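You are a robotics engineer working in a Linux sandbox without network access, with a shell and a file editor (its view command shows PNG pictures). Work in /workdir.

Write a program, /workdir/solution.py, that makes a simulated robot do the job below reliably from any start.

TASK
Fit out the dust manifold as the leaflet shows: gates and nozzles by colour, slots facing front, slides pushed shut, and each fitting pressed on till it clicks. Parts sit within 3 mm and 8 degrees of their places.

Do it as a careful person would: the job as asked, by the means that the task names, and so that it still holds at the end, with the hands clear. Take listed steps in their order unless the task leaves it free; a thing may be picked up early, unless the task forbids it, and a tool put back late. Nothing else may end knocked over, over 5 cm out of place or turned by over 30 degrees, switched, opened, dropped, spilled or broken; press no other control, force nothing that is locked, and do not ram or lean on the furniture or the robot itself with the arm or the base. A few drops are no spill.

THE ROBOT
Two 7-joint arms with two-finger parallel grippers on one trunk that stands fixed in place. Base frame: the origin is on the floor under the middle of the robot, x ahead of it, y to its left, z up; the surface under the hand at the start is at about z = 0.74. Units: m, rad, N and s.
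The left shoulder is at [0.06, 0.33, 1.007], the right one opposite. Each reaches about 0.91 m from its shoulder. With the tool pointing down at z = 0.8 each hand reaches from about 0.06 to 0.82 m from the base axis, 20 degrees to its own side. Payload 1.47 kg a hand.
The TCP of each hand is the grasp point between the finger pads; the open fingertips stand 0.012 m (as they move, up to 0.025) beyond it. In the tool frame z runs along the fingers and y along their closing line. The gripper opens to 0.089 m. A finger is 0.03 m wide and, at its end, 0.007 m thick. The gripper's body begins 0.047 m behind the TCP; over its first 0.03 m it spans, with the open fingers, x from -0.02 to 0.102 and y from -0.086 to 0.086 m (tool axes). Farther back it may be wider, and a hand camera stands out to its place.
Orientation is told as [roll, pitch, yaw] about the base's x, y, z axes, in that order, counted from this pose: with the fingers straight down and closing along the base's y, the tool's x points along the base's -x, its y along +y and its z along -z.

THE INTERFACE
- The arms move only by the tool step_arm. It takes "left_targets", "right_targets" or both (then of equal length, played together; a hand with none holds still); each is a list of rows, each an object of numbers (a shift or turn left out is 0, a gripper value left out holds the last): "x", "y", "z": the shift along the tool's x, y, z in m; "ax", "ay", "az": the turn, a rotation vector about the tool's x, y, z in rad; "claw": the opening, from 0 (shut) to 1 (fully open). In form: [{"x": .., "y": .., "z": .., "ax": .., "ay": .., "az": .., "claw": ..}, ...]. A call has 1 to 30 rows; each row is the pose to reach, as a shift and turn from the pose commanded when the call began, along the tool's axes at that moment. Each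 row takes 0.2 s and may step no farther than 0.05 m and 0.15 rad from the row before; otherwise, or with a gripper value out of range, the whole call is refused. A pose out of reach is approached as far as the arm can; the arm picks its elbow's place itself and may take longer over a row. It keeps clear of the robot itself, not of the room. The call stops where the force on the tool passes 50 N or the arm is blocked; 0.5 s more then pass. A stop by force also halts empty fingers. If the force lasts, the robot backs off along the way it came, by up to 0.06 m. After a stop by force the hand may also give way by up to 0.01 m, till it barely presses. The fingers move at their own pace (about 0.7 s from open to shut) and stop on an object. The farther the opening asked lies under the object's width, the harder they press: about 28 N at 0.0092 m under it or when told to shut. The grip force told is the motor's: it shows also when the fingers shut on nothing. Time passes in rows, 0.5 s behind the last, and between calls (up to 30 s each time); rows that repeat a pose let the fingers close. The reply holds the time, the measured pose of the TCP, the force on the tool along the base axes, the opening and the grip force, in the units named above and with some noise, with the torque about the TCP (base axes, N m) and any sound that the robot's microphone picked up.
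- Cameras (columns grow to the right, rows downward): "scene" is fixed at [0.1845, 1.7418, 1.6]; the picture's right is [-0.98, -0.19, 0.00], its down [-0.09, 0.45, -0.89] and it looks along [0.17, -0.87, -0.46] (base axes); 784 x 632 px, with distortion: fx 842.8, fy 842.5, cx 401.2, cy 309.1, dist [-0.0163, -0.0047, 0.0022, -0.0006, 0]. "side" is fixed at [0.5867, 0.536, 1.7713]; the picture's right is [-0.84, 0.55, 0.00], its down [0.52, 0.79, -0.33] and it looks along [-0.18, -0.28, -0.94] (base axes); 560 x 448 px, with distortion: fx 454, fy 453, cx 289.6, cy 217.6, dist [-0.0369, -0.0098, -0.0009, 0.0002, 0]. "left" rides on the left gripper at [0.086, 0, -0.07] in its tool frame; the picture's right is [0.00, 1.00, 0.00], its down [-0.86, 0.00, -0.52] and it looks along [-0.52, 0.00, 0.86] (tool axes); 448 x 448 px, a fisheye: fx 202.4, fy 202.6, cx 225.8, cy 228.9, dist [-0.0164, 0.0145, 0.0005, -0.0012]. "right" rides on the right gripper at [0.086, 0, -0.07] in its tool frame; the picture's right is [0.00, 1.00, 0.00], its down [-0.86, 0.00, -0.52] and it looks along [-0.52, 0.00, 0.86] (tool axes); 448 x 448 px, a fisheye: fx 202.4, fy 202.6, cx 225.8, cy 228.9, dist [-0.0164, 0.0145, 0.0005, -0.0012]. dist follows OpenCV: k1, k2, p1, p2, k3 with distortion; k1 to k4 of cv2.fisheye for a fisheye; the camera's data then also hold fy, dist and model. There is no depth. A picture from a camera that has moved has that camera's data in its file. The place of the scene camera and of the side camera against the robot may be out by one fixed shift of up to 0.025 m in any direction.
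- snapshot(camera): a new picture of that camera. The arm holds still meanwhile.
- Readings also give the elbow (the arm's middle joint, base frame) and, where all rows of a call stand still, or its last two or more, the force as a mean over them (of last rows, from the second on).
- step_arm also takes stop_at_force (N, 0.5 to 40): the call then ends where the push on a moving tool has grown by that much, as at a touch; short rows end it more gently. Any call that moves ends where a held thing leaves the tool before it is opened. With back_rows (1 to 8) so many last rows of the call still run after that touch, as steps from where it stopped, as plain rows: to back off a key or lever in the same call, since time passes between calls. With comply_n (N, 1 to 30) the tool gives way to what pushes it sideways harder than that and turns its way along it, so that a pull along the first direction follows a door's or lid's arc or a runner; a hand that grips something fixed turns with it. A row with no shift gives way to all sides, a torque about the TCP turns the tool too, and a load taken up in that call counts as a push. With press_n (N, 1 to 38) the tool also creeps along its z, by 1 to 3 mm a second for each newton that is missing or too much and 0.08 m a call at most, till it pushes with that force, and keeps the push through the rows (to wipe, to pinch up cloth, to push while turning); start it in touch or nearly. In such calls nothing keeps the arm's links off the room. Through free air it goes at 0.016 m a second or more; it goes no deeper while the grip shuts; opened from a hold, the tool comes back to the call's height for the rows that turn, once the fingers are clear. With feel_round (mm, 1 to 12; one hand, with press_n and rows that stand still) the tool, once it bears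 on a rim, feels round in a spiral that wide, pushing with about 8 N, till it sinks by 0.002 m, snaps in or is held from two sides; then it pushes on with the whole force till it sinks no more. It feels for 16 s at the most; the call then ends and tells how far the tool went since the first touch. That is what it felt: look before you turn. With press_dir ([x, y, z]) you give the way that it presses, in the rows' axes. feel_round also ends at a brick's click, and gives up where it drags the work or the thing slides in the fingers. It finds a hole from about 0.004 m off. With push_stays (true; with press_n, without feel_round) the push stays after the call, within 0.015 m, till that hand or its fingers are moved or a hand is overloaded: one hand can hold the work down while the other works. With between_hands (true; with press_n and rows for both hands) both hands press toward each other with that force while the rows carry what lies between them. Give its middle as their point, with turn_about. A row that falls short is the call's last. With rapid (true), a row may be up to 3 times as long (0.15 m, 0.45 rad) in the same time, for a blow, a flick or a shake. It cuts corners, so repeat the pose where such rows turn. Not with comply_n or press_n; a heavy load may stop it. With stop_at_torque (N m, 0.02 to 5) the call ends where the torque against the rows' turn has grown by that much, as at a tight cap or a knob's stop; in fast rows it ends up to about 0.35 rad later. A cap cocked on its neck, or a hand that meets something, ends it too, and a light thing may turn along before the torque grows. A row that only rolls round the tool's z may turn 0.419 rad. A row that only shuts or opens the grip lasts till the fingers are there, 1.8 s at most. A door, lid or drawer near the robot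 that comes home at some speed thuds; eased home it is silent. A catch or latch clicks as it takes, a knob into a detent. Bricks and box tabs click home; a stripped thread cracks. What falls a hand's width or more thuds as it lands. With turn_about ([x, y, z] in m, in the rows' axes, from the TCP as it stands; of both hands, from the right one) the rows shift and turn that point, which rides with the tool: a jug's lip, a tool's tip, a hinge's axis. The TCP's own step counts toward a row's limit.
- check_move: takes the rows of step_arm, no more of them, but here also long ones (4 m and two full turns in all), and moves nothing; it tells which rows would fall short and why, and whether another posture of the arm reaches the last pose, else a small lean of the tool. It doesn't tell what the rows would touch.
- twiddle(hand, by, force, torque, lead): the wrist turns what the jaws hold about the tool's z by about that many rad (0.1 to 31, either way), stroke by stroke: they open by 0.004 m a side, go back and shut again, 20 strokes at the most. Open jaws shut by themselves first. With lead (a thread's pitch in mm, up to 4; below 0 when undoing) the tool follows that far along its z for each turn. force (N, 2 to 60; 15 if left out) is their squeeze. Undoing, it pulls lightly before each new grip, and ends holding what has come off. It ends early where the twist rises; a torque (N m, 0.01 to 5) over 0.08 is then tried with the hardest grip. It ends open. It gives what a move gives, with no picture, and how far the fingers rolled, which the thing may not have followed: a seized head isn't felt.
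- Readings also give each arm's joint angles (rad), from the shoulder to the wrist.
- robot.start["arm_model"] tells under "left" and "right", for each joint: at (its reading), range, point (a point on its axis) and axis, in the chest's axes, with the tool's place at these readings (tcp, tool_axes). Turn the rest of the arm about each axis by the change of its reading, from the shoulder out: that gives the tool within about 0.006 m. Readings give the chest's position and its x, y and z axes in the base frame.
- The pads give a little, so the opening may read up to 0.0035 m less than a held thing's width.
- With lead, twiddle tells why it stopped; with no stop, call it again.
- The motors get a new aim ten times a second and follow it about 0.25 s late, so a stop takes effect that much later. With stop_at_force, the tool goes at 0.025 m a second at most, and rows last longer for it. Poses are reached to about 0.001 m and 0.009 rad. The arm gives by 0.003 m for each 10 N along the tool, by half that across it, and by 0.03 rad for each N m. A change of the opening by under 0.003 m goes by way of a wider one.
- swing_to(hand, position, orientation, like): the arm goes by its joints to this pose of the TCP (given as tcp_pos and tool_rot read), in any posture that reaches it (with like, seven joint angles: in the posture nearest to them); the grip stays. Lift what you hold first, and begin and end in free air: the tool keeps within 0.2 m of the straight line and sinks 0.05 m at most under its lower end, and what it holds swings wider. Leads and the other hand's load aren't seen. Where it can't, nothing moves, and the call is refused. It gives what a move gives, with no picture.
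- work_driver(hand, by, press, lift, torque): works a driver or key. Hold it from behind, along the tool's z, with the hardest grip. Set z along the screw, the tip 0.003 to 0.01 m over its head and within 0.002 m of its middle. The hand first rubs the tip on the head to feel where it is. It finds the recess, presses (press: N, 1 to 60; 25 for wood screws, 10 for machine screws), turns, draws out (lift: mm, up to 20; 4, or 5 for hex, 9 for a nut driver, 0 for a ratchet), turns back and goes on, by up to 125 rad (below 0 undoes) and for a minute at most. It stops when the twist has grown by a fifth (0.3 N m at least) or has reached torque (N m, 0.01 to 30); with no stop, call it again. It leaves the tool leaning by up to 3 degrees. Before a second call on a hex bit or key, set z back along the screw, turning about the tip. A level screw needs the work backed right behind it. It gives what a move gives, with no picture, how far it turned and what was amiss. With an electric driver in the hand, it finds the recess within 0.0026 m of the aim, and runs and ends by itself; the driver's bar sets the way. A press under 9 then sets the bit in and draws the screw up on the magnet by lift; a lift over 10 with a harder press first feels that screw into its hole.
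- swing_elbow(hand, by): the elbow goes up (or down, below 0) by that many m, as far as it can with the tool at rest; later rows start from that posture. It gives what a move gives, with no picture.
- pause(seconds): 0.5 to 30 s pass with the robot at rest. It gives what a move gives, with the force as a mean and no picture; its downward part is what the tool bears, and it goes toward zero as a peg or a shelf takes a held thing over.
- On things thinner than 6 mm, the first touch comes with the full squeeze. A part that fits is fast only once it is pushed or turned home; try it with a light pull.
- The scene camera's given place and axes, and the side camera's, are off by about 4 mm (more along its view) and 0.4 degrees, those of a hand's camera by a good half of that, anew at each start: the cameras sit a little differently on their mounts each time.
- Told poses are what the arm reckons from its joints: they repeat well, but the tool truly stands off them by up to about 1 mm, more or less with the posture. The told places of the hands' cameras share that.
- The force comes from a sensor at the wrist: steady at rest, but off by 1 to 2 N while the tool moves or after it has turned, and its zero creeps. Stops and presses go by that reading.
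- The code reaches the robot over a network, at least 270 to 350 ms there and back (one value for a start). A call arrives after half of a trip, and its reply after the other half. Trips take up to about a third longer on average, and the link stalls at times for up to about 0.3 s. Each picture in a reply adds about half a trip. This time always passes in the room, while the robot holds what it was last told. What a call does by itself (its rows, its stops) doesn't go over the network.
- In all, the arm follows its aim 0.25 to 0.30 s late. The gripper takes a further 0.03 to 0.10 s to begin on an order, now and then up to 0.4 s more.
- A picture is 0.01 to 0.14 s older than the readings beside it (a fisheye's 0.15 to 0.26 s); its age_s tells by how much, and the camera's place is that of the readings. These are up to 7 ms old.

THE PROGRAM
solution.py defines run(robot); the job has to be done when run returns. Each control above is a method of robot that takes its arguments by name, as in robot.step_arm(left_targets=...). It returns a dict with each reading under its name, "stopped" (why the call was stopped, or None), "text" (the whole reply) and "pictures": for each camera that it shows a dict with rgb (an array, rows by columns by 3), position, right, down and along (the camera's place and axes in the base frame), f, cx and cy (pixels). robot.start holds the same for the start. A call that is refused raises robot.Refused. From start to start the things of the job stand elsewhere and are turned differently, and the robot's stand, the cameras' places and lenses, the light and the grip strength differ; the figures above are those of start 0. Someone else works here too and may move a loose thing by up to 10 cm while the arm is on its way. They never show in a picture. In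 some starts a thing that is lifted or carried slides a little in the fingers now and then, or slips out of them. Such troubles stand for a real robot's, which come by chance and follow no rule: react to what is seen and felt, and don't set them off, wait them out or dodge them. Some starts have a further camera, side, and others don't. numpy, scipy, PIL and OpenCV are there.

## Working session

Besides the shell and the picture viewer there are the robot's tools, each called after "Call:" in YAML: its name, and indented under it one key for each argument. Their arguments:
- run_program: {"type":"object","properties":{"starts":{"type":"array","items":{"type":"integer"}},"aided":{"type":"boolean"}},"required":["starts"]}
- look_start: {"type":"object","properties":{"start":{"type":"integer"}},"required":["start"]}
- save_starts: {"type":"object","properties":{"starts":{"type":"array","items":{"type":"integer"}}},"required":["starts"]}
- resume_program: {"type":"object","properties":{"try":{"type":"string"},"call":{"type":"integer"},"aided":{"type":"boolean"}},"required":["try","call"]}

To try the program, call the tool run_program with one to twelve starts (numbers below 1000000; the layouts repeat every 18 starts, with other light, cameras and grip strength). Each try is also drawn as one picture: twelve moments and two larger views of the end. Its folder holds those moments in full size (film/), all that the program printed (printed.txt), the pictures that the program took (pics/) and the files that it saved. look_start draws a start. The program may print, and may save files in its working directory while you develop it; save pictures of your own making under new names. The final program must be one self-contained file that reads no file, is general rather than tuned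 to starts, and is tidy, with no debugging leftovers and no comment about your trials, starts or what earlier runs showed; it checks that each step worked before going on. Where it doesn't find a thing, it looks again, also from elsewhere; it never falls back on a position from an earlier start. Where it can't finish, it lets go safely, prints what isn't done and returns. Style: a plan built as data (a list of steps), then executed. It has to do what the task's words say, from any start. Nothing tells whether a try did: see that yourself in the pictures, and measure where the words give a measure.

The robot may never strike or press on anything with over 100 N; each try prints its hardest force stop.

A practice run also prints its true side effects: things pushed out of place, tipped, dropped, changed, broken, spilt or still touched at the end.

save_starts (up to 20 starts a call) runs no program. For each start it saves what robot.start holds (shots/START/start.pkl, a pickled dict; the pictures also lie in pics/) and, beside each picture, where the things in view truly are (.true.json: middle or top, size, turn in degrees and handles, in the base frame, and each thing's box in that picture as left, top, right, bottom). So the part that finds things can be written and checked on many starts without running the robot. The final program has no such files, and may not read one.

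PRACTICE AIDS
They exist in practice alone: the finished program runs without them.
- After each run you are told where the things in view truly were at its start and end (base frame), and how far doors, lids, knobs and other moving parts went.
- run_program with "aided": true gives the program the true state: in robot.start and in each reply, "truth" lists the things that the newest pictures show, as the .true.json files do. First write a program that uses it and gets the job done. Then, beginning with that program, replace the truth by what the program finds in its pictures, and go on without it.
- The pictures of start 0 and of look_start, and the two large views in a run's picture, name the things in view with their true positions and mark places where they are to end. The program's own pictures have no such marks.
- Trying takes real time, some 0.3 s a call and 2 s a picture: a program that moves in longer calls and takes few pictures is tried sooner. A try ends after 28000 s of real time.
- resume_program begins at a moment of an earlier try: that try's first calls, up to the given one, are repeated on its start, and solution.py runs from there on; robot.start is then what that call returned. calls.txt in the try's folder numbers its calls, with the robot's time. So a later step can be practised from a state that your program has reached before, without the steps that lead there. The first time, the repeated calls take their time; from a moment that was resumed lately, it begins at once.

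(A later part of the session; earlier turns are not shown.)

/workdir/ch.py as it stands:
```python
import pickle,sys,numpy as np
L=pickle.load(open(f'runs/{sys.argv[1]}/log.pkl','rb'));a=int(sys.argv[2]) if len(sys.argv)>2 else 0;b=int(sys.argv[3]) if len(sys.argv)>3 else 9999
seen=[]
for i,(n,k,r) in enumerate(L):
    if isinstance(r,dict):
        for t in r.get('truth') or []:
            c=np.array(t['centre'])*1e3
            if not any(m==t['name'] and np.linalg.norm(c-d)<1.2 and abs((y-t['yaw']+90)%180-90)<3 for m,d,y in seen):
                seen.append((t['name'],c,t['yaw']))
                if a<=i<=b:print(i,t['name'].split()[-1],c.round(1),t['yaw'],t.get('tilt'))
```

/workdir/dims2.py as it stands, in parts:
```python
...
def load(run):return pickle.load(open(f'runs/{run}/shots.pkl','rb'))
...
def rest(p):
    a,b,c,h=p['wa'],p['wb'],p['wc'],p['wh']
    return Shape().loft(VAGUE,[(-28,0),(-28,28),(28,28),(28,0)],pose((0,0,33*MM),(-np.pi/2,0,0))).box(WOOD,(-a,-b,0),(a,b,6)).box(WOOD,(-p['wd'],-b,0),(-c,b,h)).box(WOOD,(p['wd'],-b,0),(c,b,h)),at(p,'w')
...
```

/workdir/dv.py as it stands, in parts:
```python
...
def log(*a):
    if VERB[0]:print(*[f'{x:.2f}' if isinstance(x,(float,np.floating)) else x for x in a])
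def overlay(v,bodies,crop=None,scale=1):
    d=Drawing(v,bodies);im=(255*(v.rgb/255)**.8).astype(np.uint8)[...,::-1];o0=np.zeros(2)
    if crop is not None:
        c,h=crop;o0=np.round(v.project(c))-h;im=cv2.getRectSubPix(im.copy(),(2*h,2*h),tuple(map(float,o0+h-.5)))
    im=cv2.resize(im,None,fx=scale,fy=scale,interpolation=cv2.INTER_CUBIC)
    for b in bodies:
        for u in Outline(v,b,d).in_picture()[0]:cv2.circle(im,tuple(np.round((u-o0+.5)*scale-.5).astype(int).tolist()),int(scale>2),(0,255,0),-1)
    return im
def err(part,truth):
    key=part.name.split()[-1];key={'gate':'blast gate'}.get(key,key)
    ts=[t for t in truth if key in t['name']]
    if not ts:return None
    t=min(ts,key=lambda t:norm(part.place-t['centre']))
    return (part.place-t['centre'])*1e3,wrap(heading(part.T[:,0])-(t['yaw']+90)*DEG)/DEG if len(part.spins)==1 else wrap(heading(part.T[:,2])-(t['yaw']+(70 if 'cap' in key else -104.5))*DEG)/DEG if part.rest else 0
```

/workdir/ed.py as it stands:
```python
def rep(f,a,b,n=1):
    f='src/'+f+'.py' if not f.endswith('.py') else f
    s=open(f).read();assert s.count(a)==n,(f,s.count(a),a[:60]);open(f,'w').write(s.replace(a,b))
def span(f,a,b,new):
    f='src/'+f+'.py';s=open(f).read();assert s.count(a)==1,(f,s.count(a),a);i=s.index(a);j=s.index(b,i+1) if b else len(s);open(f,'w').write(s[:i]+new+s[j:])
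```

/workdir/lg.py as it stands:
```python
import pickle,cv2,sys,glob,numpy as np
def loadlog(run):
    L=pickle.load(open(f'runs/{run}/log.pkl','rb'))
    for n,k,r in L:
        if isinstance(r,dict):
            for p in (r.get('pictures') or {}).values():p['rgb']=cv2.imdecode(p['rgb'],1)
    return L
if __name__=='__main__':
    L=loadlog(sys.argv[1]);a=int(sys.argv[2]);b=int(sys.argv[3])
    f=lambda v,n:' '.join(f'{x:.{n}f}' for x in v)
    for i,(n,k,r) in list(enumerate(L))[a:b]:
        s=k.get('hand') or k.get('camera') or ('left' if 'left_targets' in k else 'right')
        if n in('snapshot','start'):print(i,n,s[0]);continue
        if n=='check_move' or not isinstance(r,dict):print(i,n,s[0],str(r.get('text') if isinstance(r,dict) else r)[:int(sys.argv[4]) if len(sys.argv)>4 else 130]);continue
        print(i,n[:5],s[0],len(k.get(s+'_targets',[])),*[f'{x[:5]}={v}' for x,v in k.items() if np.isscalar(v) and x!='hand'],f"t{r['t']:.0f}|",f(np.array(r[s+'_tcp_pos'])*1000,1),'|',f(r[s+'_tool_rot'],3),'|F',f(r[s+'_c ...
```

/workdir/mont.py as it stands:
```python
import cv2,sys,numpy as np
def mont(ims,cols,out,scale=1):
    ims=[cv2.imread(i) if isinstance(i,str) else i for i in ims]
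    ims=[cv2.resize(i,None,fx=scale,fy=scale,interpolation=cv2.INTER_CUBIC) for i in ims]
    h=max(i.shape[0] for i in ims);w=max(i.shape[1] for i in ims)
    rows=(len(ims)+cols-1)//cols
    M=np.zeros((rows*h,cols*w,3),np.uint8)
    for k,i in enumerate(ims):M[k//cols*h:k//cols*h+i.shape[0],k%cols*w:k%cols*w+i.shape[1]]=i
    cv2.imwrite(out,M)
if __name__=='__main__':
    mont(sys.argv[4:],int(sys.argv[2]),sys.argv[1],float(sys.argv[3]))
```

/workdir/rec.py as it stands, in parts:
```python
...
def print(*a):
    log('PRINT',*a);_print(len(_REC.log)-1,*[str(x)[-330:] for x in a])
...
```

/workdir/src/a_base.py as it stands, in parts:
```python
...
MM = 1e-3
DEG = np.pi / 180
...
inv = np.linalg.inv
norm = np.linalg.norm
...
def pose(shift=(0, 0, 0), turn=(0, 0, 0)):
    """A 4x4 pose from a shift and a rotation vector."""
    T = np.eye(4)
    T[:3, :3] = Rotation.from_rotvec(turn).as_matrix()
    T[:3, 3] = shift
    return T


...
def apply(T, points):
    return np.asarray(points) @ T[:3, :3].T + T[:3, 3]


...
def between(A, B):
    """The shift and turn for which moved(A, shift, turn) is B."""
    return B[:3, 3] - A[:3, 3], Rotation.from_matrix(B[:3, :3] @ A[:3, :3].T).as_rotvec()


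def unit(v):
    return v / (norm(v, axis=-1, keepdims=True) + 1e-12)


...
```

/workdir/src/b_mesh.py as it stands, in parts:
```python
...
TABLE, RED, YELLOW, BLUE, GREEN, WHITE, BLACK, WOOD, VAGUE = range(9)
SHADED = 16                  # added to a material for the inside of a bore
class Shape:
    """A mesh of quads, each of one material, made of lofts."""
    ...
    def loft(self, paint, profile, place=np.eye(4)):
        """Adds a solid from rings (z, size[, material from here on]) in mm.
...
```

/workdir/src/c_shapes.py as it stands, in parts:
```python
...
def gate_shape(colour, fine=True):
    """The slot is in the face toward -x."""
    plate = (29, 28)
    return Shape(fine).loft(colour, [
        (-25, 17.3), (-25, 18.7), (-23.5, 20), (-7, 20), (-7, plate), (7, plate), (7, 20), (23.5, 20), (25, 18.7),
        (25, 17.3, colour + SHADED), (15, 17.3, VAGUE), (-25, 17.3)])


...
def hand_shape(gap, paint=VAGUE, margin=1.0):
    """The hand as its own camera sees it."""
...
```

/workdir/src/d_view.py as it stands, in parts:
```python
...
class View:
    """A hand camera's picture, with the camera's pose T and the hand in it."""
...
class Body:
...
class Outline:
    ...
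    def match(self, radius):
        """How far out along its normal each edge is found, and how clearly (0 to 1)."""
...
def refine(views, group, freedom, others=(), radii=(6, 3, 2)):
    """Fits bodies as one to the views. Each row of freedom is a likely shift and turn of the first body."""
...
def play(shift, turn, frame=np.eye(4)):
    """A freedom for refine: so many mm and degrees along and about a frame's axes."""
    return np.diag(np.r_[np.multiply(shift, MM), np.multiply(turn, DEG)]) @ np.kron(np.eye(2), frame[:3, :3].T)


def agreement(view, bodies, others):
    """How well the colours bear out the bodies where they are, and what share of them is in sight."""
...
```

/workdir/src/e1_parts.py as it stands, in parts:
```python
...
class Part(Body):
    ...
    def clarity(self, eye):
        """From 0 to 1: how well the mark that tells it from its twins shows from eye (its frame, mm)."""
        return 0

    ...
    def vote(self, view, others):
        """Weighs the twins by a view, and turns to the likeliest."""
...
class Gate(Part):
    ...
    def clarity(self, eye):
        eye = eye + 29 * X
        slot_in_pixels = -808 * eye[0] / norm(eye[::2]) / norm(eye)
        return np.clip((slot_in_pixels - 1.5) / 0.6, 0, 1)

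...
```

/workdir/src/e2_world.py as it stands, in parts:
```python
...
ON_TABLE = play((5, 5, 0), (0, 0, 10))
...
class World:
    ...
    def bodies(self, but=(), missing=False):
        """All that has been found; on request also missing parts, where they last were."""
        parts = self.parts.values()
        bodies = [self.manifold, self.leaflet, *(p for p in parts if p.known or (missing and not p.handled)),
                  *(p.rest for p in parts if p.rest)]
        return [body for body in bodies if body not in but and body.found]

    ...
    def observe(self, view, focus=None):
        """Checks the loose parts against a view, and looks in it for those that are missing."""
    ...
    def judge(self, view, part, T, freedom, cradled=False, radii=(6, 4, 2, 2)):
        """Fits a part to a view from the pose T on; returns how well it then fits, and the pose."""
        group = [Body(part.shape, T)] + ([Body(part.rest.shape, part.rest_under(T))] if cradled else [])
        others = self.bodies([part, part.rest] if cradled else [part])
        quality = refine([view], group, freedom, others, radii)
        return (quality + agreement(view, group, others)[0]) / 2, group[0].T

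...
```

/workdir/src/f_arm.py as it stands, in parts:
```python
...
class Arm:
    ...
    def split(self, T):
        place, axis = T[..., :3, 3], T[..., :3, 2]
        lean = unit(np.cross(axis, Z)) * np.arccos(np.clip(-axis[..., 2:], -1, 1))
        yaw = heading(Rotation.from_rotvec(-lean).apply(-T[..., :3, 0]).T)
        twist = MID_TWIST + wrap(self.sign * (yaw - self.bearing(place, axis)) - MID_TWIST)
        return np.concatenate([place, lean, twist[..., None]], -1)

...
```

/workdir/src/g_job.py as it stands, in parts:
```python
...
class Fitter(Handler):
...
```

View /workdir/v/a.png

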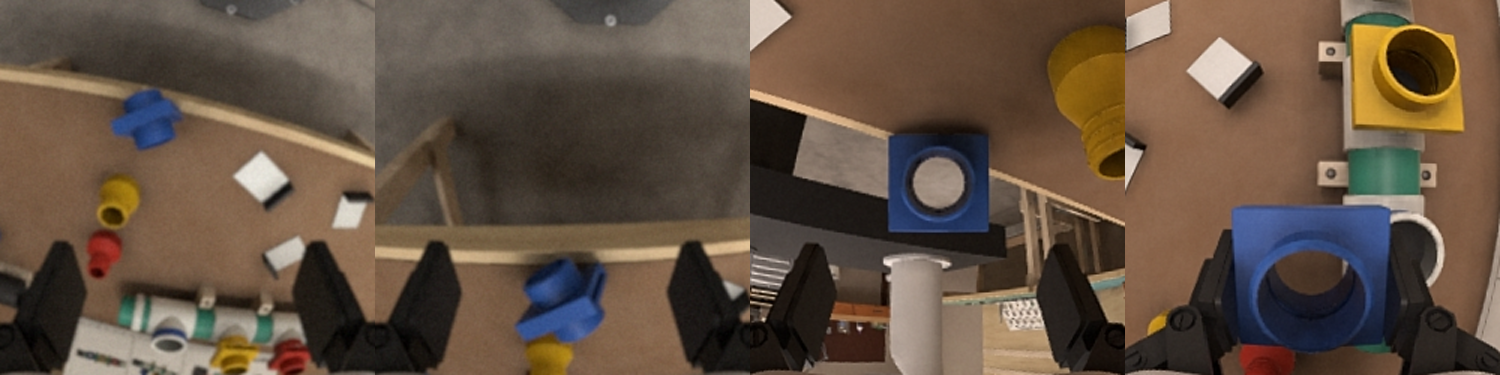

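```bash
cd /workdir && cat >> dv.py <<'E'
import functools as _ft
@_ft.lru_cache(2)
def rundata(run):return loadlog(run),pickle.load(open(f'runs/{run}/state.pkl','rb'))
def restore(run,i):
    L,S=rundata(run);s=S[i];F=Fitter(types.SimpleNamespace(start=L[0][2],check_move=lambda **k:{'text':'ok'}));W=F.world
    a=F.arm=[a for a in F.arms if a.side==s['side']][0];a.T=a.aim=s['T'];a.mount=s['mount'];a.gap=s['gap'];a.grip=a.first_grip=s['grip'];a.load=W.parts.get(s['load'])
    F.park=lambda:None
    W.manifold.T,W.surveyed,W.leaflet.T=s['manifold'],s['surveyed'],s['leaflet']
    for n,(T,k,f,c,h,r) in s['parts'].items():
        p=W.parts[n];p.T,p.known,p.fitted,p.cradled,p.handled=T,k,f,c,h
        if p.rest:p.rest.T=r
    S0=[x for x in S.values() if sum(v[1] for v in x['parts'].values())>5][0];W.places=[v[0][:2,3] for v in S0['parts'].values() if v[1]]
    if a.load:a.load.width=a.gap
    return F,View(L[i][2]['pictures'][a.side],a.T@a.mount,Body(hand_shape(a.gap),a.T)),L[i][2].get('truth')
E
grep -h "held" runs/008_start{2,4,5,7,8,9,10,12,13}/dev.txt >/dev/null; python - <<'E'
from dv import *
ims=[]
for k in (2,4,5,7,8,9,12,13):
    run=f'008_start{k}';L,S=rundata(run);i=[i for i,s in S.items() if s['load']=='hose cuff'][0]
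    F,v,tr=restore(run,i);p=F.arm.load
    g=[Body(p.shape,p.T)];o=F.world.bodies([p])
    print(k,i,err(p,tr)[0],agreement(v,g,o),refine([v],g,play((.4,.2,.4),(.3,.5,.3),F.arm.T),o,(3,2)))
    ims.append(overlay(v,F.world.bodies(),(p.place,90),2))
mont(ims,4,'v/a.png')
E
```

```text
2 341 [0.08 1.26 0.3 ] (np.float64(0.6893298633702017), np.float64(1.0)) 0.48372901586025113
4 283 [-0.31  1.81  0.6 ] (np.float64(0.7151037814349113), np.float64(0.9987562189054726)) 0.4302246277862303
5 269 [0.41 1.27 0.68] (np.float64(0.8373598493445782), np.float64(0.9987562189054726)) 0.5629390289792195
7 304 [ 0.07 -0.75  0.1 ] (np.float64(0.6913265971666286), np.float64(0.9987562189054726)) 0.37887471085358715
8 269 [0.09 1.46 0.01] (np.float64(0.7838886735437264), np.float64(0.9975124378109452)) 0.5550363503394505
9 256 [0.41 2.62 0.48] (np.float64(0.7496007871642643), np.float64(1.0)) 0.4323289228742375
12 262 [ 0.42 -0.6   0.55] (np.float64(0.946371637249328), np.float64(0.9987562189054726)) 0.881901004311318
13 250 [0.11 0.97 0.41] (np.float64(0.7051059245249272), np.float64(0.9987562189054726)) 0.4750668411548084
```

View /workdir/v/a.png

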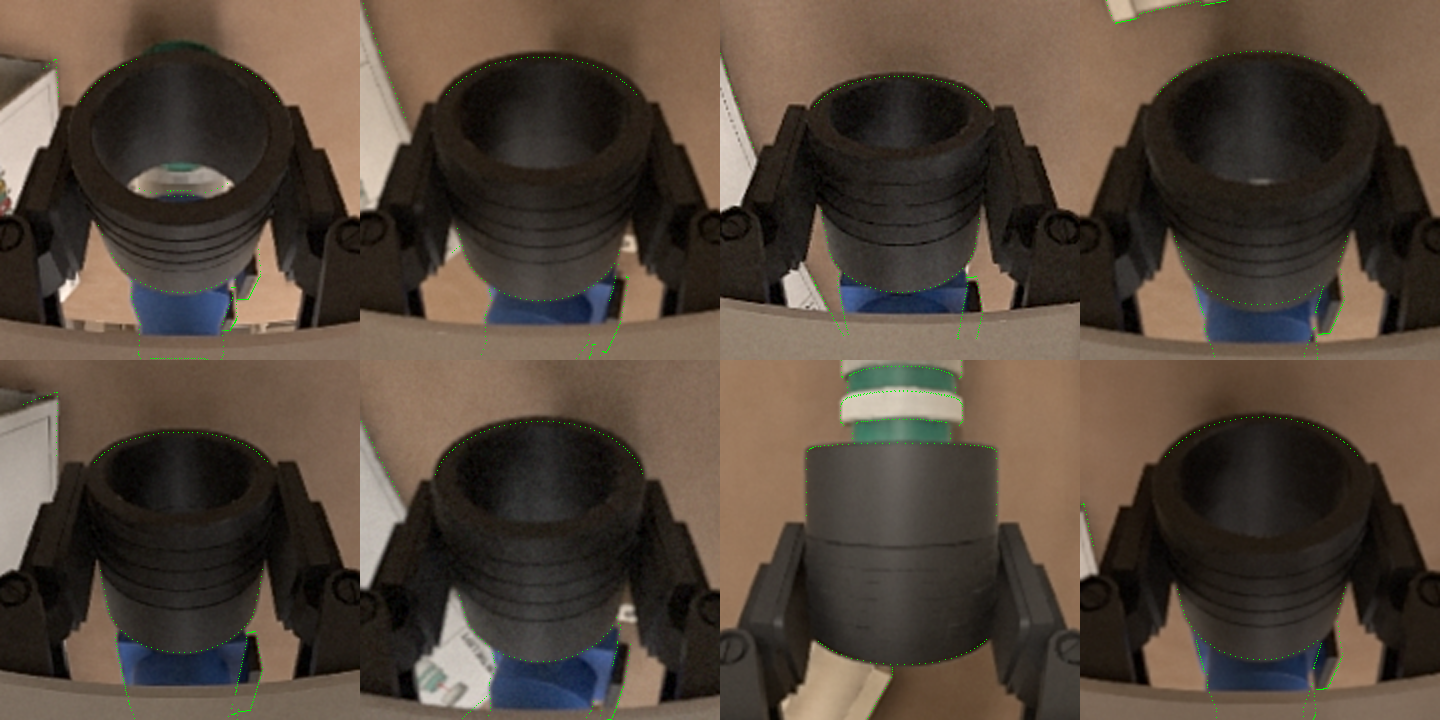

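```bash
cd /workdir && cat > sl.py <<'E'
from dv import *
import os
for d in sorted(glob.glob(f'runs/{sys.argv[1]}_*')):
    run=os.path.basename(d);L=pickle.load(open(d+'/log.pkl','rb'));S=pickle.load(open(d+'/state.pkl','rb'));prev=None
    for i,s in S.items():
        if s['load'] and not prev:
            p=types.SimpleNamespace(name=s['load'],T=s['T']@s['grip']);key=p.name.split()[-1];key={'gate':'blast gate'}.get(key,key)
            ts=[t for t in L[i][2]['truth'] if key in t['name']]
            if ts:
                t=min(ts,key=lambda t:norm(p.T[:3,3]-t['centre']));e=(t['centre']-p.T[:3,3])*1e3@s['T'][:3,:3];dt=t['tilt']-np.arccos(min(1,p.T[2,2]))/DEG
                if norm(e)>float(sys.argv[2]) or abs(dt)>3:print(run,i,p.name,e.round(1),t['tilt'],round(dt),'gap %.0f'%(s['gap']*1e3))
        prev=s['load']
    for i,(n,k,r) in enumerate(L):
        if isinstance(r,dict) and 'left the tool' in str(r.get('stopped')):print(run,i,'DROP',r['stopped'][:20],len(list(k.values())[0]),np.array(r[list(k)[0][:-8]+'_tcp_pos'])*1e3)
E
python sl.py 008 2.2
```

```text
008_start10 277 red gate's slide [ 3.   0.  -0.6] 0 0 gap 6
008_start11 210 red nozzle [-0.2 -0.4  3.1] 2 2 gap 47
008_start11 380 blue nozzle [ 5.2 -0.  13.7] 83 83 gap 47
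008_start11 106 DROP stopped in row 10 (l 11 [482.5 246.8 858.7]
008_start11 121 DROP stopped in row 10 (l 10 [489.4 287.1 865.4]
008_start11 228 DROP stopped in row 9 (le 12 [504.2  34.7 892.5]
008_start11 303 DROP stopped in row 7 (ri 7 [422.5 186.7 837.8]
008_start12 104 red gate's slide [ 0.4 -1.3  2. ] 4 4 gap 44
008_start3 63 DROP stopped in row 12 (l 18 [608.6 199.5 915. ]
008_start3 153 DROP stopped in row 18 (r 27 [599.5  26.7 909.9]
008_start4 40 red gate [ 1.8  1.4 -0.1] 1 1 gap 56
008_start4 125 red gate's slide [ 5.1  1.5 -3.2] 0 0 gap 44
008_start4 150 yellow gate's slide [1.4 2.  0.5] 1 1 gap 44
008_start4 216 yellow nozzle [ 2.3  1.4 -1.2] 1 1 gap 48
008_start4 259 end cap [ 3.1 -1.2  0.7] 90 0 gap 53
008_start6 115 blue gate [1.1 0.4 0.2] 178 178 gap 58
008_start6 165 blue gate [1.8 0.1 0.1] 180 180 gap 56
008_start6 214 blue gate [ 1.6  0.1 -0.2] 179 179 gap 56
008_start6 263 blue gate [1.2 0.1 0.1] 180 180 gap 56
008_start7 104 red gate's slide [1.2 0.2 8.6] 18 18 gap 44
008_start7 280 end cap [2.5 0.1 0.5] 90 0 gap 53
008_start9 256 hose cuff [2.6 0.5 0.4] 90 0 gap 54
```

```bash
cd /workdir && echo s3; python ch.py 008_start3 60 66;python ch.py 008_start3 150 160; awk '$1>=150' runs/008_start3/dev.txt | grep found; echo s11; python ch.py 008_start11 104 125; python ch.py 008_start11 226 350 | awk 'NR%1==0' | head -50;  awk '$1>=228 && $1<=345' runs/008_start11/dev.txt | grep "found\|plan\|PRINT\|left" | cut -c1-120 | grep -v cannot;
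```

```text
s3
62 gate [570. 449. 795.] -96.0 0
63 gate [742. 332. 765.] 91.0 0
63 cap [717. 405. 773.] -25.0 90
63 rest [713. 397. 746.] -123.0 0
151 slide [603.   5. 751.] 131.0 0
152 slide [602.   5. 781.] 131.0 0
153 slide [603.  55. 769.] -143.0 90
158 found yellow gate's slide 0.72 [602.2 56.2 769.5] [1.0 0 0] False
s11
105 slide [483. 121. 781.] -43.0 0
106 slide [482. 148. 751.] -50.0 0
120 slide [482. 148. 781.] -50.0 0
121 slide [493. 200. 751.] -69.0 0
227 nozzle [475. -73. 797.] -121.0 0
228 nozzle [ 410. -178.  762.] 32.0 101
241 nozzle [ 410. -178.  762.] 36.0 101
242 nozzle [ 410. -177.  791.] 36.0 101
243 nozzle [433. 183. 822.] 143.0 105
245 nozzle [433. 184. 782.] 143.0 104
246 nozzle [434. 184. 763.] 142.0 104
247 nozzle [434. 186. 762.] 164.0 101
257 nozzle [434. 186. 791.] 162.0 102
258 nozzle [434. 183. 822.] 162.0 101
260 nozzle [435. 184. 781.] 161.0 102
261 nozzle [435. 184. 762.] 162.0 102
262 nozzle [435. 184. 762.] 166.0 101
272 nozzle [435. 184. 791.] 162.0 102
275 nozzle [434. 183. 782.] 161.0 102
286 nozzle [434. 184. 762.] 169.0 102
287 nozzle [435. 184. 792.] 169.0 102
288 nozzle [435. 183. 822.] 169.0 102
290 nozzle [435. 183. 781.] 168.0 102
302 nozzle [437. 183. 770.] 167.0 131
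303 nozzle [419. 214. 762.] -164.0 101
317 nozzle [419. 213. 791.] -163.0 101
318 nozzle [540. 189. 905.] -76.0 1
320 nozzle [590. 190. 897.] -76.0 1
321 nozzle [589. 190. 878.] -76.0 1
322 nozzle [590. 190. 873.] -76.0 0
336 nozzle [ 444. -221.  795.] -76.0 0
337 nozzle [540.  95. 905.] -15.0 0
339 nozzle [567.  95. 906.] -15.0 0
340 nozzle [567.  94. 905.] -15.0 0
228 PRINT press on the yellow nozzle: the yellow nozzle left the fingers
233 found yellow nozzle 0.78 [410.5 -179.6 761.7] [-0.98 0 -0.21] False
235  plan right 14.89 28 [0.03 -0.02 2.5] [0.01 0.04 1.2] [-7.4 0 -23.4] 48.00
250  plan right 14.48 2 [0.01 0.04 1.2] [0.01 0.04 1.2] [-8.9 0 -14.6] 48.00
265  plan right 14.48 2 [0.01 0.04 1.2] [0.01 0.04 1.2] [-8.9 0 -14.6] 48.00
280  plan right 14.48 2 [0.01 0.04 1.2] [0.01 0.04 1.2] [-8.9 0 -14.6] 48.00
295  plan right 14.47 2 [0.01 0.04 1.2] [0.01 0.04 1.2] [-8.9 0 -14.6] 48.00
303 PRINT press on the yellow nozzle: the yellow nozzle left the fingers
308 found yellow nozzle 0.88 [419.0 214.4 761.7] [-0.98 0 -0.21] False
310  plan right 4.37 296 [0.7 0.24 2.0] [-0 -1.0 1.0] [9.4 -0 2.8] 48.00
321  left 5.58 [0.74 -0.33 -5.6] 
322  left 0.18 [0.44 0.07 -0.18] snap
329  plan right 0.86 104 [-0.13 -0.12 1.2] [0.05 -0.17 0.44] [-2.8 0 4.8] 48.00
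339 PRINT press on the blue nozzle: the right arm did not get there: it fell short
```

```bash
cd /workdir && awk '$1>=55 && $1<=95' runs/008_start10/dev.txt | cut -c1-100 | head -24; for k in 2 3 4 5 7 8 9 10 11 12 13; do echo -n "s$k: "; grep -A12 "plan.* \(44\|6\).00$" runs/008_start$k/dev.txt | grep "plan.* \(44\|6\).00$" | awk '{printf "%s:%s/%s ",$1,substr($3,1,1),$NF}'; grep enter runs/008_start$k/dev.txt | awk '{printf "%s(%s,%s%s ",$1,$4,$5,substr($NF,1,1)}'; echo; done; grep -h mounts runs/008_start{2,4,10}/dev.txt
```

```text
66 found yellow gate 0.82 [658.9 522.0 765.0] [0 0 1.0] False
69  see yellow gate 0.76 [-0.81 -0.43 0] -3.62
69  votes [0 0 -0.95 -0.82]
72  see yellow gate 0.86 [-3.4 -0.33 0] 2.57
72  votes [0 -0.95 -1.7 -1.0]
74  plan left 0.80 44 [-0.17 -0.01 1.3] [0 -0.17 3.5] [-1.3 0 7.7] 56.00
76  see yellow gate 0.68 [0.84 -0.58 0] 0.10
76 lost yellow gate 0.68
76 found yellow gate 0.76 [655.6 520.8 765.0] [0 0 1.0] False
79  at grasp yellow gate 0.73 [0.18 0.88 0] 0.08
80 gap 58.00
85 found yellow gate 0.75 [655.5 520.3 765.0] [0 0 1.0] False
87  plan left 0.81 44 [-0.17 -0.01 1.3] [0 -0.17 3.5] [-1.3 0 7.7] 56.00
89  see yellow gate 0.68 [0.4 -0.58 0] -0.07
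89 lost yellow gate 0.68
89 found yellow gate 0.76 [655.8 520.1 765.0] [0 0 1.0] False
92  at grasp yellow gate 0.73 [-0.15 1.8 0] -0.17
93 gap 58.00
s2: 99:l/44.00 122:l/6.00 167:l/6.00 177:l/44.00 200:l/44.00 110(-0.81,0.16]F 134(0.06,0.7]T 139(-0.01,0.64]T 144(-0.15,-0.01]T 149(0.06,1.1]T 154(0.38,-0.29]T 159(-0.12,0.47]T 164(-0.01,-0.08]T 188(-0.31,0.28]F 211(0.07,0.34]F 
s3: 119:l/44.00 145:r/6.00 131(-0.37,0.41]F 
s4: 97:r/44.00 116:l/44.00 141:l/44.00 165:l/6.00 127(-0.32,0.22]F 152(-0.25,0.83]F 176(-0.09,0.06]F 
s5: 90:r/44.00 111:l/44.00 134:l/44.00 158:l/44.00 122(0.13,0.48]F 145(0.19,-0.22]F 169(0.16,0.53]F 
s7: 95:l/44.00 139:l/44.00 163:l/44.00 187:l/44.00 106(0.29,-0.8]T 111(0.31,0.18]T 116(0.07,0.13]T 121(0.66,0.35]T 126(0.4,0.28]T 150(0.67,0.1]F 174(-0.07,0.09]F 198(0.1,0.05]F 
s8: 96:l/44.00 120:l/44.00 150:l/44.00 108(-0.27,0.87]F 131(-0.32,0.58]F 138(-1.0,-0.4]F 163(-0.06,0.64]F 
s9: 97:l/44.00 121:l/44.00 146:l/44.00 108(-0.09,0.11]F 134(0.39,0.23]F 157(-0.19,0.42]F 
s10: 267:l/6.00 312:l/6.00 322:l/44.00 345:l/44.00 379:r/44.00 279(-0.81,-0.72]T 284(-0.37,0.16]T 289(-0.04,0.43]T 294(0.31,-0.08]T 299(-0.25,-0.71]T 304(-0.77,-0.22]T 309(-0.46,0.16]T 333(-0.06,0.26]F 356(-0.33,0.57]F 363(0.1,-0.74]F 391(0.05,0.44]F 
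s11: 98:l/44.00 113:l/44.00 128:l/44.00 152:l/44.00 177:l/44.00 139(0.4,0.17]F 165(-0.09,0.55]F 188(0.12,0.75]F 
s12: 95:l/44.00 118:l/44.00 141:l/44.00 106(-0.42,-0.41]F 129(-0.11,0.62]F 152(0.33,-0.71]T 157(0.28,0.27]F 
s13: 95:l/44.00 118:l/44.00 141:l/44.00 106(0.44,0.4]F 129(-0.81,0.1]F 152(0.11,0.43]F 
10 mounts [-0.64 1.7 1.4 0.03 -0.02 -0.02] [0.24 0.12 -0.33 -0.05 -0.02 -0.01] [0 0 0] 0.73
26 mounts [0.17 0.98 0.21 0.32 -0.13 0.3] [0.27 -0.44 0.37 -0.1 -0.24 -0.16] [690.0 140.4 740.0] 0.78
10 mounts [-3.1 -1.2 -0.43 0.04 -0.01 -0.1] [0.44 0.09 1.6 -0.07 -0.05 0.02] [0 0 0] 0.77
24 mounts [0.18 0.44 0.21 0.05 -0.07 0.21] [0.26 -0.6 0.34 -0.25 -0.21 -0.15] [740.1 39.9 740.0] 0.80
10 mounts [2.3 1.9 -3.4 0.08 -0.04 -0.08] [-0.72 0.41 -2.2 0.1 -0.02 -0.11] [0 0 0] 0.76
26 mounts [0.23 0.44 0.33 0.15 -0.18 0.12] [0.21 -0.37 0.33 -0.1 -0.16 -0.13] [690.0 90.8 740.0] 0.79
```

```bash
cd /workdir && awk '$1>=122 && $1<=150' runs/008_start2/dev.txt | cut -c1-100 | head -24; awk '$1>=267 && $1<=285' runs/008_start10/dev.txt | cut -c1-100 | head -14; python ch.py 008_start2 127 145; python ch.py 008_start10 272 290; python - <<'E'
from dv import *
ims=[]
for run,i,n,h in (('008_start10',69,'yellow gate',45),('008_start10',72,'yellow gate',45),('008_start10',277,"red gate's slide",90),('008_start2',132,"yellow gate's slide",90)):
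    F,v,tr=restore(run,i);p=F.world.parts[n]
    if h==45:F.world.observe(v,p);print([p.clarity(apply(inv(p.T@t),v.eye)/MM) for t in p.twins],p.votes)
    ims.append(overlay(v,F.world.bodies(),(p.place,h),180//h))
mont(ims,4,'v/a.png')
E
```

```text
122  plan left 4.01 102 [0 -0 0.69] [-0 -0 5.0] [-26.5 14.0 19.8] 6.00
124  see yellow gate's slide 0.91 [0.86 -0.53 0] -0.57
124 lost yellow nozzle 0.70
124 found yellow nozzle 0.72 [454.9 -22.8 767.0] [0 0 1] False
127  at grasp yellow gate's slide 0.88 [0.97 0.3 0] -0.63
132  manifold off [0.28 -0.3 0.1]
132  held 0.88 [0.41 0.19 0.08] [-0.39 0.1 0.15]
132    slid? 0.93 [1.5 0.09 -0.64] [-0.47 3.6 0.23]
134  enter [53.2 0.06 0.7] [0.07 -0.2 0.28] True
137  manifold off [0.18 -0.49 0.37]
137  held 0.94 [-0.01 -0.02 0.05] [-0.07 -0.03 0.07]
137    slid? 0.94 [-0.47 0.04 0.43] [-0.28 -0.93 0.16]
139  enter [53.2 -0.01 0.64] [-0.14 0.14 -0.13] True
142  manifold off [0.42 -0.04 0.25]
142  held 0.92 [-0.04 -0.01 0.02] [-0.06 -0.02 0.06]
142    slid? 0.92 [-0.47 0.04 0.39] [-0.26 -0.86 0.13]
144  enter [51.8 -0.15 -0.01] [0.06 -0.18 -0.06] True
147  manifold off [0.25 -0.3 0.13]
147  held 0.92 [-0.04 -0.02 0.01] [-0.03 -0.06 0.04]
147    slid? 0.91 [-0.43 0.03 0.33] [-0.19 -0.84 0.07]
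149  enter [53.2 0.06 1.1] [0.12 -0.26 0.16] True
267  plan left 4.53 250 [0.14 -0.1 1.5] [-0.17 0 4.8] [-26.5 26.0 21.0] 6.00
269  see red gate's slide 0.88 [0.63 2.0 0] -0.37
272  at grasp red gate's slide 0.78 [1.1 0.67 0] -0.41
277  manifold off [0.57 -0.71 0.49]
277  held 0.71 [0.91 0.24 0.3] [-0.35 -0.1 0.17]
277    slid? 0.85 [3.9 0.08 -2.0] [-0.14 1.9 -0.01]
279  enter [51.0 -0.81 -0.72] [-0.03 0.25 0] True
282  manifold off [0.48 -0.54 0.57]
282  held 0.73 [-0.3 -0.06 -0.09] [0.03 0.08 -0.01]
282    slid? 0.78 [-2.3 -0 0.84] [-0.15 0.93 0.09]
282    slid? 0.77 [-2.6 -0.03 -0.06] [-0.03 -3.6 0.08]
282    slid? 0.78 [-2.1 -0.02 0.76] [-0.09 1.2 0.05]
282    slid? 0.75 [-2.2 0.02 0.89] [-0.22 0.46 0.17]
282    slid? 0.80 [-2.4 0.02 0.92] [-0.18 0.63 0.09]
129 slide [611.  36. 781.] 8.0 0
130 slide [591.  88. 842.] -156.0 0
131 slide [617. 142. 848.] -90.0 0
133 slide [627. 141. 848.] -90.0 4
134 slide [632. 140. 847.] -90.0 4
138 slide [628. 141. 847.] -90.0 4
139 slide [632. 141. 846.] -90.0 4
141 slide [617. 141. 847.] -90.0 4
143 slide [628. 141. 849.] -90.0 4
144 slide [633. 141. 849.] -90.0 4
274 slide [597.  87. 781.] 54.0 0
275 slide [609. 165. 848.] -112.0 4
276 slide [617. 189. 848.] -91.0 0
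278 slide [628. 184. 848.] -91.0 2
279 slide [634. 185. 848.] -91.0 2
281 slide [617. 184. 848.] -91.0 2
283 slide [628. 187. 847.] -91.0 3
284 slide [631. 187. 847.] -90.0 3
286 slide [617. 186. 848.] -90.0 3
288 slide [628. 187. 850.] -90.0 3
289 slide [634. 186. 849.] -91.0 2
[np.float64(0.0), np.float64(0.0), np.float64(0.9534069691855878), np.float64(1.0)] [ 0.    0.   -0.95 -0.82]
[np.float64(0.0), np.float64(0.0), np.float64(0.9105408618479232), np.float64(1.0)] [ 0.    0.   -0.91 -1.  ]
```

View /workdir/v/a.png

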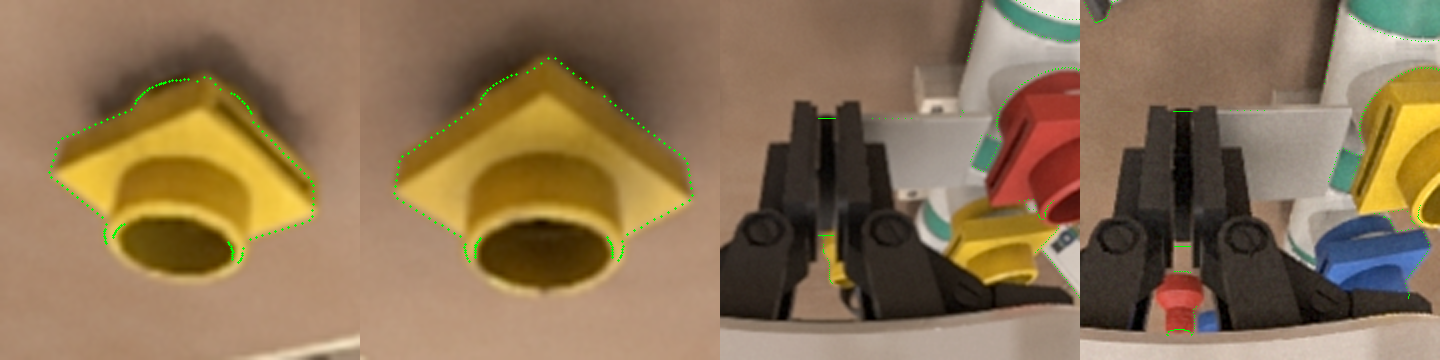

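```bash
cd /workdir && cat > b1.py <<'E'
# table fits at 'see' and 'at grasp' views against the truth
from dv import *
import re,os,collections
R=collections.defaultdict(list)
for d in sorted(glob.glob(f'runs/{sys.argv[1]}_*')):
    run=os.path.basename(d);n=collections.Counter()
    for l in open(d+'/dev.txt'):
        m=re.match(r'(\d+)  (see|at grasp) (.*?) 0\.',l)
        if not m or not re.search(sys.argv[2],m[3]):continue
        n[m[3]]+=1
        if n[m[3]]>4:continue
        F,v,tr=restore(run,int(m[1]));p=F.world.parts[m[3]];W=F.world
        if p.handled:continue
        s,p.T=W.judge(v,p,p.T,ON_TABLE,p.cradled,(5,3,2));e=err(p,tr)
        if e is None or norm(e[0])>15:continue
        out=unit((v.eye-p.place)*(1,1,0));yaw=(e[1]+45)%90-45
        key=(m[3] if 'gate' in m[3].split()[-1] or 'nozzle' in m[3] else m[3].split()[-1],m[2])
        R[key].append([s,e[0]@out,e[0]@np.cross(Z,out),yaw])
        if isinstance(p,Gate):
            k=int(round(-e[1]/90))%4;p.T=p.T@p.twins[k];T=p.T;p.vote(v,W.bodies([p]));j=int(round(between(T,p.T)[1][2]/np.pi*2));votes=np.roll(p.votes,j)
            cl=np.array([p.clarity(apply(inv(T@t),v.eye)/MM) for t in p.twins])
            if (cl[0]>.3 and votes[0]<.6*cl[0]) or ((cl[1:]>.3)&(votes[1:]>-.3*cl[1:])).any():print('vote',run,m[1],m[3],cl,votes,e[0])
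for k in sorted(R):
    a=np.array(R[k]);print(k,len(a),'mean',a.mean(0),'sd',a.std(0),'min score %.2f'%a[:,0].min(),'max',abs(a[:,1:]).max(0))
E
python b1.py 008 . 
```

```text
vote 008_start10 36 red gate [0.32 0.   0.   0.  ] [-0.32  0.    0.    0.  ] [1.66 0.64 0.  ]
vote 008_start10 69 yellow gate [0.95 1.   0.   0.  ] [-0.95 -0.82  0.    0.  ] [2.14 1.62 0.  ]
vote 008_start13 34 red gate [0.51 0.   0.   0.  ] [-0.51  0.    0.    0.  ] [ 1.08 -0.05  0.  ]
vote 008_start3 99 blue gate [1. 1. 0. 0.] [ 0.6 -1.   0.   0. ] [ 1.77 -0.22  0.  ]
('blue gate', 'at grasp') 12 mean [ 0.86 -0.51  0.08 -0.13] sd [0.05 0.42 0.46 0.37] min score 0.74 max [1.15 0.97 0.7 ]
('blue gate', 'see') 21 mean [ 0.91 -0.5   0.18 -0.02] sd [0.03 0.82 0.43 0.51] min score 0.85 max [2.56 0.93 1.65]
('blue nozzle', 'at grasp') 10 mean [ 0.89 -0.54  0.03  0.  ] sd [0.02 0.43 0.48 0.  ] min score 0.86 max [1.31 1.04 0.  ]
('blue nozzle', 'see') 10 mean [ 0.93 -0.27  0.11  0.  ] sd [0.03 0.47 0.4  0.  ] min score 0.88 max [1.04 0.89 0.  ]
('cap', 'at grasp') 9 mean [ 0.76 -0.91  0.05  0.32] sd [0.02 0.66 0.34 0.43] min score 0.73 max [2.03 0.56 1.05]
('cap', 'see') 10 mean [ 0.83 -0.73 -0.04  0.28] sd [0.05 0.59 0.46 0.62] min score 0.70 max [1.78 0.94 1.35]
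('cuff', 'at grasp') 9 mean [ 0.63 -0.81  0.01 -0.04] sd [0.09 0.69 0.46 0.43] min score 0.54 max [1.69 0.86 0.78]
('cuff', 'see') 14 mean [ 0.82 -0.81  0.19 -0.01] sd [0.05 0.57 0.5  0.46] min score 0.74 max [1.8  0.95 1.2 ]
('red gate', 'at grasp') 12 mean [ 0.84 -0.53 -0.02  0.05] sd [0.04 0.43 0.66 0.33] min score 0.76 max [1.2  1.09 0.66]
('red gate', 'see') 26 mean [ 0.88 -0.76  0.14  0.14] sd [0.03 0.78 0.56 0.56] min score 0.79 max [2.23 1.51 1.82]
('red nozzle', 'at grasp') 10 mean [ 0.85 -0.67  0.41  0.  ] sd [0.02 0.5  0.76 0.  ] min score 0.81 max [1.21 1.66 0.  ]
('red nozzle', 'see') 10 mean [ 0.91 -0.1   0.41  0.  ] sd [0.03 0.48 0.66 0.  ] min score 0.87 max [1.11 1.51 0.  ]
('slide', 'at grasp') 32 mean [ 0.74 -0.71  0.08 -0.12] sd [0.11 0.84 0.56 0.46] min score 0.53 max [3.21 1.18 1.48]
('slide', 'see') 32 mean [ 0.88 -0.31  0.13 -0.11] sd [0.05 0.72 0.61 0.36] min score 0.77 max [2.12 1.66 0.85]
('yellow gate', 'at grasp') 12 mean [ 0.79 -0.6   0.08  0.04] sd [0.06 0.85 0.42 0.31] min score 0.67 max [1.98 0.73 0.52]
('yellow gate', 'see') 30 mean [ 0.84 -0.83  0.17 -0.29] sd [0.05 1.03 0.54 0.94] min score 0.68 max [2.62 1.46 2.77]
('yellow nozzle', 'at grasp') 10 mean [ 0.86 -0.71  0.38  0.  ] sd [0.03 0.71 0.55 0.  ] min score 0.80 max [1.74 1.35 0.  ]
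('yellow nozzle', 'see') 10 mean [ 0.86 -0.26  0.25  0.  ] sd [0.04 0.62 0.51 0.  ] min score 0.79 max [1.08 1.24 0.  ]
```

```bash
cd /workdir && python - <<'E'
from ed import *
rep('c_shapes','''    return Shape(fine).loft(colour, [
        (-25, 17.3), (-25, 18.7), (-23.5, 20), (-7, 20), (-7, plate), (7, plate), (7, 20), (23.5, 20), (25, 18.7),
        (25, 17.3, colour + SHADED), (15, 17.3, VAGUE), (-25, 17.3)])''','''    return Shape(fine).loft(colour + SHADED, [
        (-25, 17.3), (-25, 18.7), (-23.5, 20), (-7, 20), (-7, plate), (7, plate, colour), (7, 20), (23.5, 20),
        (25, 18.7), (25, 17.3, colour + SHADED), (15, 17.3, VAGUE), (-25, 17.3)])''')
rep('dv.py',"a.mount=s['mount'];","a.mount=pose(0.5e-3*Z*run.startswith('008'))@s['mount'];")
rep('c_shapes','- 31.84','- 31.3')
E
python b1.py 008 'gate$'
```

```text
vote 008_start3 99 blue gate [1. 1. 0. 0.] [ 0.46 -1.    0.    0.  ] [1.23 0.39 0.  ]
('blue gate', 'at grasp') 12 mean [ 0.83  0.08  0.08 -0.08] sd [0.04 0.37 0.45 0.39] min score 0.75 max [0.73 0.95 0.76]
('blue gate', 'see') 21 mean [ 0.9   0.02  0.17 -0.02] sd [0.02 0.7  0.46 0.37] min score 0.84 max [1.74 0.92 0.85]
('red gate', 'at grasp') 12 mean [ 0.76  0.2  -0.02  0.09] sd [0.04 0.37 0.66 0.28] min score 0.68 max [1.06 1.09 0.6 ]
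('red gate', 'see') 26 mean [0.87 0.02 0.08 0.11] sd [0.04 0.6  0.59 0.32] min score 0.75 max [1.33 1.51 0.57]
('yellow gate', 'at grasp') 12 mean [0.76 0.15 0.08 0.08] sd [0.03 0.79 0.4  0.28] min score 0.67 max [1.45 0.73 0.48]
('yellow gate', 'see') 30 mean [ 0.84 -0.04  0.25  0.01] sd [0.05 0.86 0.59 0.43] min score 0.68 max [2.19 1.62 0.85]
```

```bash
cd /workdir && python - <<'E'
from dv import *
ims=[]
for run,i in (('008_start4',106),('008_start5',100),('008_start7',104),('008_start4',125),('008_start12',104),('008_start9',106),('008_start10',389),('008_start4',174)):
    F,v,tr=restore(run,i);p=F.arm.load;print(run,i,err(p,tr),[t['tilt'] for t in tr if 'slide' in t['name']])
    ims.append(overlay(v,F.world.bodies(),(p.place,60),3))
mont(ims,4,'v/a.png')
E
awk '$1>=106 && $1<=125' runs/008_start4/dev.txt | cut -c1-100; python ch.py 008_start4 104 126
```

```text
008_start4 106 (array([-0.18, -0.06,  0.09]), np.float64(-0.655154683095447)) [0, 0, 0]
008_start5 100 (array([ 1.27, -0.36, -0.2 ]), np.float64(-0.028738073875934765)) [0, 0, 0]
008_start7 104 (array([ 1.13, -0.18,  8.56]), np.float64(-0.48456716764313223)) [0, 0, 18]
008_start4 125 (array([ 5.11, -1.5 , -3.19]), np.float64(-0.7138632284663561)) [0, 0, 0]
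008_start12 104 (array([0.43, 1.35, 1.99]), np.float64(-0.11459155902615202)) [0, 0, 4]
008_start9 106 (array([0.08, 1.03, 0.16]), np.float64(-0.17200240564373787)) [0, 0, 0]
008_start10 389 (array([ 1.1 , -0.73,  0.41]), np.float64(-1.00000168670274)) [0, 0, 0]
008_start4 174 (array([-0.41, -1.2 ,  0.38]), np.float64(-0.21816954583157686)) [0, 0, 0]
106  manifold off [-0.82 -0.46 0.63]
106  held 0.62 [-0.05 -0.01 -0.57] [-0 0.44 -0.03]
106    slid? 0.71 [1.8 -0.14 -3.4] [0.08 0.24 -0.25]
106    slid? 0.64 [-3.5 0.02 -3.2] [0.18 -12.6 -0.19]
106    slid? 0.72 [4.4 -0.15 0.11] [0.08 10.2 -0.26]
106    slid? 0.33 [0.15 -0.06 4.5] [0 -1.4 -0.07]
106    slid? 0.68 [-4.3 -0.06 -0.47] [0.17 -9.7 -0.29]
106    slid? 0.34 [4.5 -0.02 8.1] [0.01 12.3 -0.01]
106    slid? 0.38 [-5.0 -0.08 5.2] [0.11 -16.3 -0.2]
106    slid? 0.38 [-6.0 -0.07 6.5] [0.11 -17.0 -0.2]
106    slid? 0.31 [-1.5 -0.22 18.3] [-0.09 3.4 -0.21]
106 PRINT shut the red gate with a slide: the red gate's slide has slid too far in the fingers
114 found red gate's slide 0.93 [669.7 134.9 751.0] [0 0 1.0] False
116  plan left 1.00 16 [0 -0 0.34] [-0 0 0.31] [-27.5 0 18.1] 44.00
118  see red gate's slide 0.88 [1.3 -0.17 0] 0.46
121  at grasp red gate's slide 0.79 [2.0 0.05 0] 0.56
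125  manifold off [0.64 -0.86 0.9]
125  held 0.82 [0.18 0.07 0.13] [0.05 -0.15 -0.1]
125    slid? 0.93 [2.7 0.36 -3.3] [-0.08 -2.5 -0.38]
104 slide [555. -62. 781.] -152.0 0
105 slide [668. 134. 850.] -89.0 0
107 slide [668. 135. 754.] -89.0 0
108 slide [668. 136. 753.] -89.0 5
123 slide [668. 136. 785.] -88.0 1
124 slide [661. 137. 852.] -89.0 0
126 slide [677. 135. 850.] -90.0 2
```

View /workdir/v/a.png

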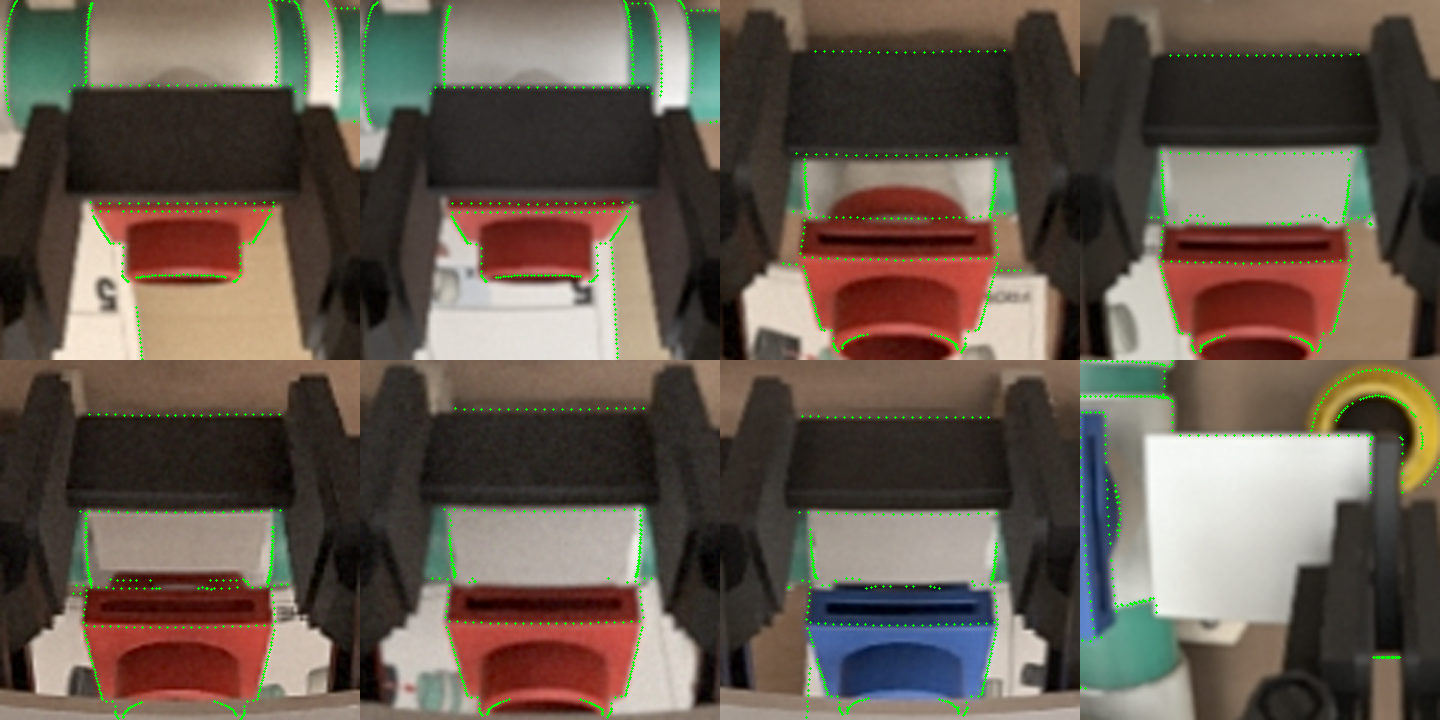

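```bash
cd /workdir && cat > cw.py <<'E'
import pickle,sys,glob,numpy as np
for d in sorted(glob.glob(f'runs/{sys.argv[1]}_*')):
    L=pickle.load(open(d+'/log.pkl','rb'));seen=[]
    for i,(n,k,r) in enumerate(L):
        if isinstance(r,dict):
            if 'left_tcp_pos' in r:last=r
            for t in r.get('truth') or []:
                c=np.array(t['centre'])*1e3;key=(t['name'],tuple(t['size']))
                if not any(m==key and np.linalg.norm(c[:2]-e[:2])<8 for m,e in seen):
                    old=[e for m,e in seen if m==key];seen.append((key,c))
                    if i and c[2]<776 and old and t['name']!='pipe rest':print(d[5:],i,n[:5],t['name'].split()[-1],c.round(),t['tilt'],'moved %.0f'%min(np.linalg.norm(c-e) for e in old),'hand %.0f'%min(np.linalg.norm(np.array(last[s+'_tcp_pos'])*1e3-c) for s in('left','right')),(last['stopped'] or '')[30:50])
E
python cw.py '00[78]' | grep -v "start6\|start11"
```

```text
008_start10 220 step_ gate [619. 452. 765.] 0 moved 77 hand 122 
008_start2 56 step_ gate [522. 364. 765.] 0 moved 62 hand 109 
008_start3 63 step_ gate [742. 332. 765.] 0 moved 162 hand 241  the held thing left
008_start3 63 step_ cap [717. 405. 773.] 90 moved 13 hand 272  the held thing left
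008_start3 153 step_ slide [603.  55. 769.] 90 moved 54 hand 144 : the held thing lef
008_start8 176 step_ nozzle [540.  85. 767.] 0 moved 78 hand 160 
```

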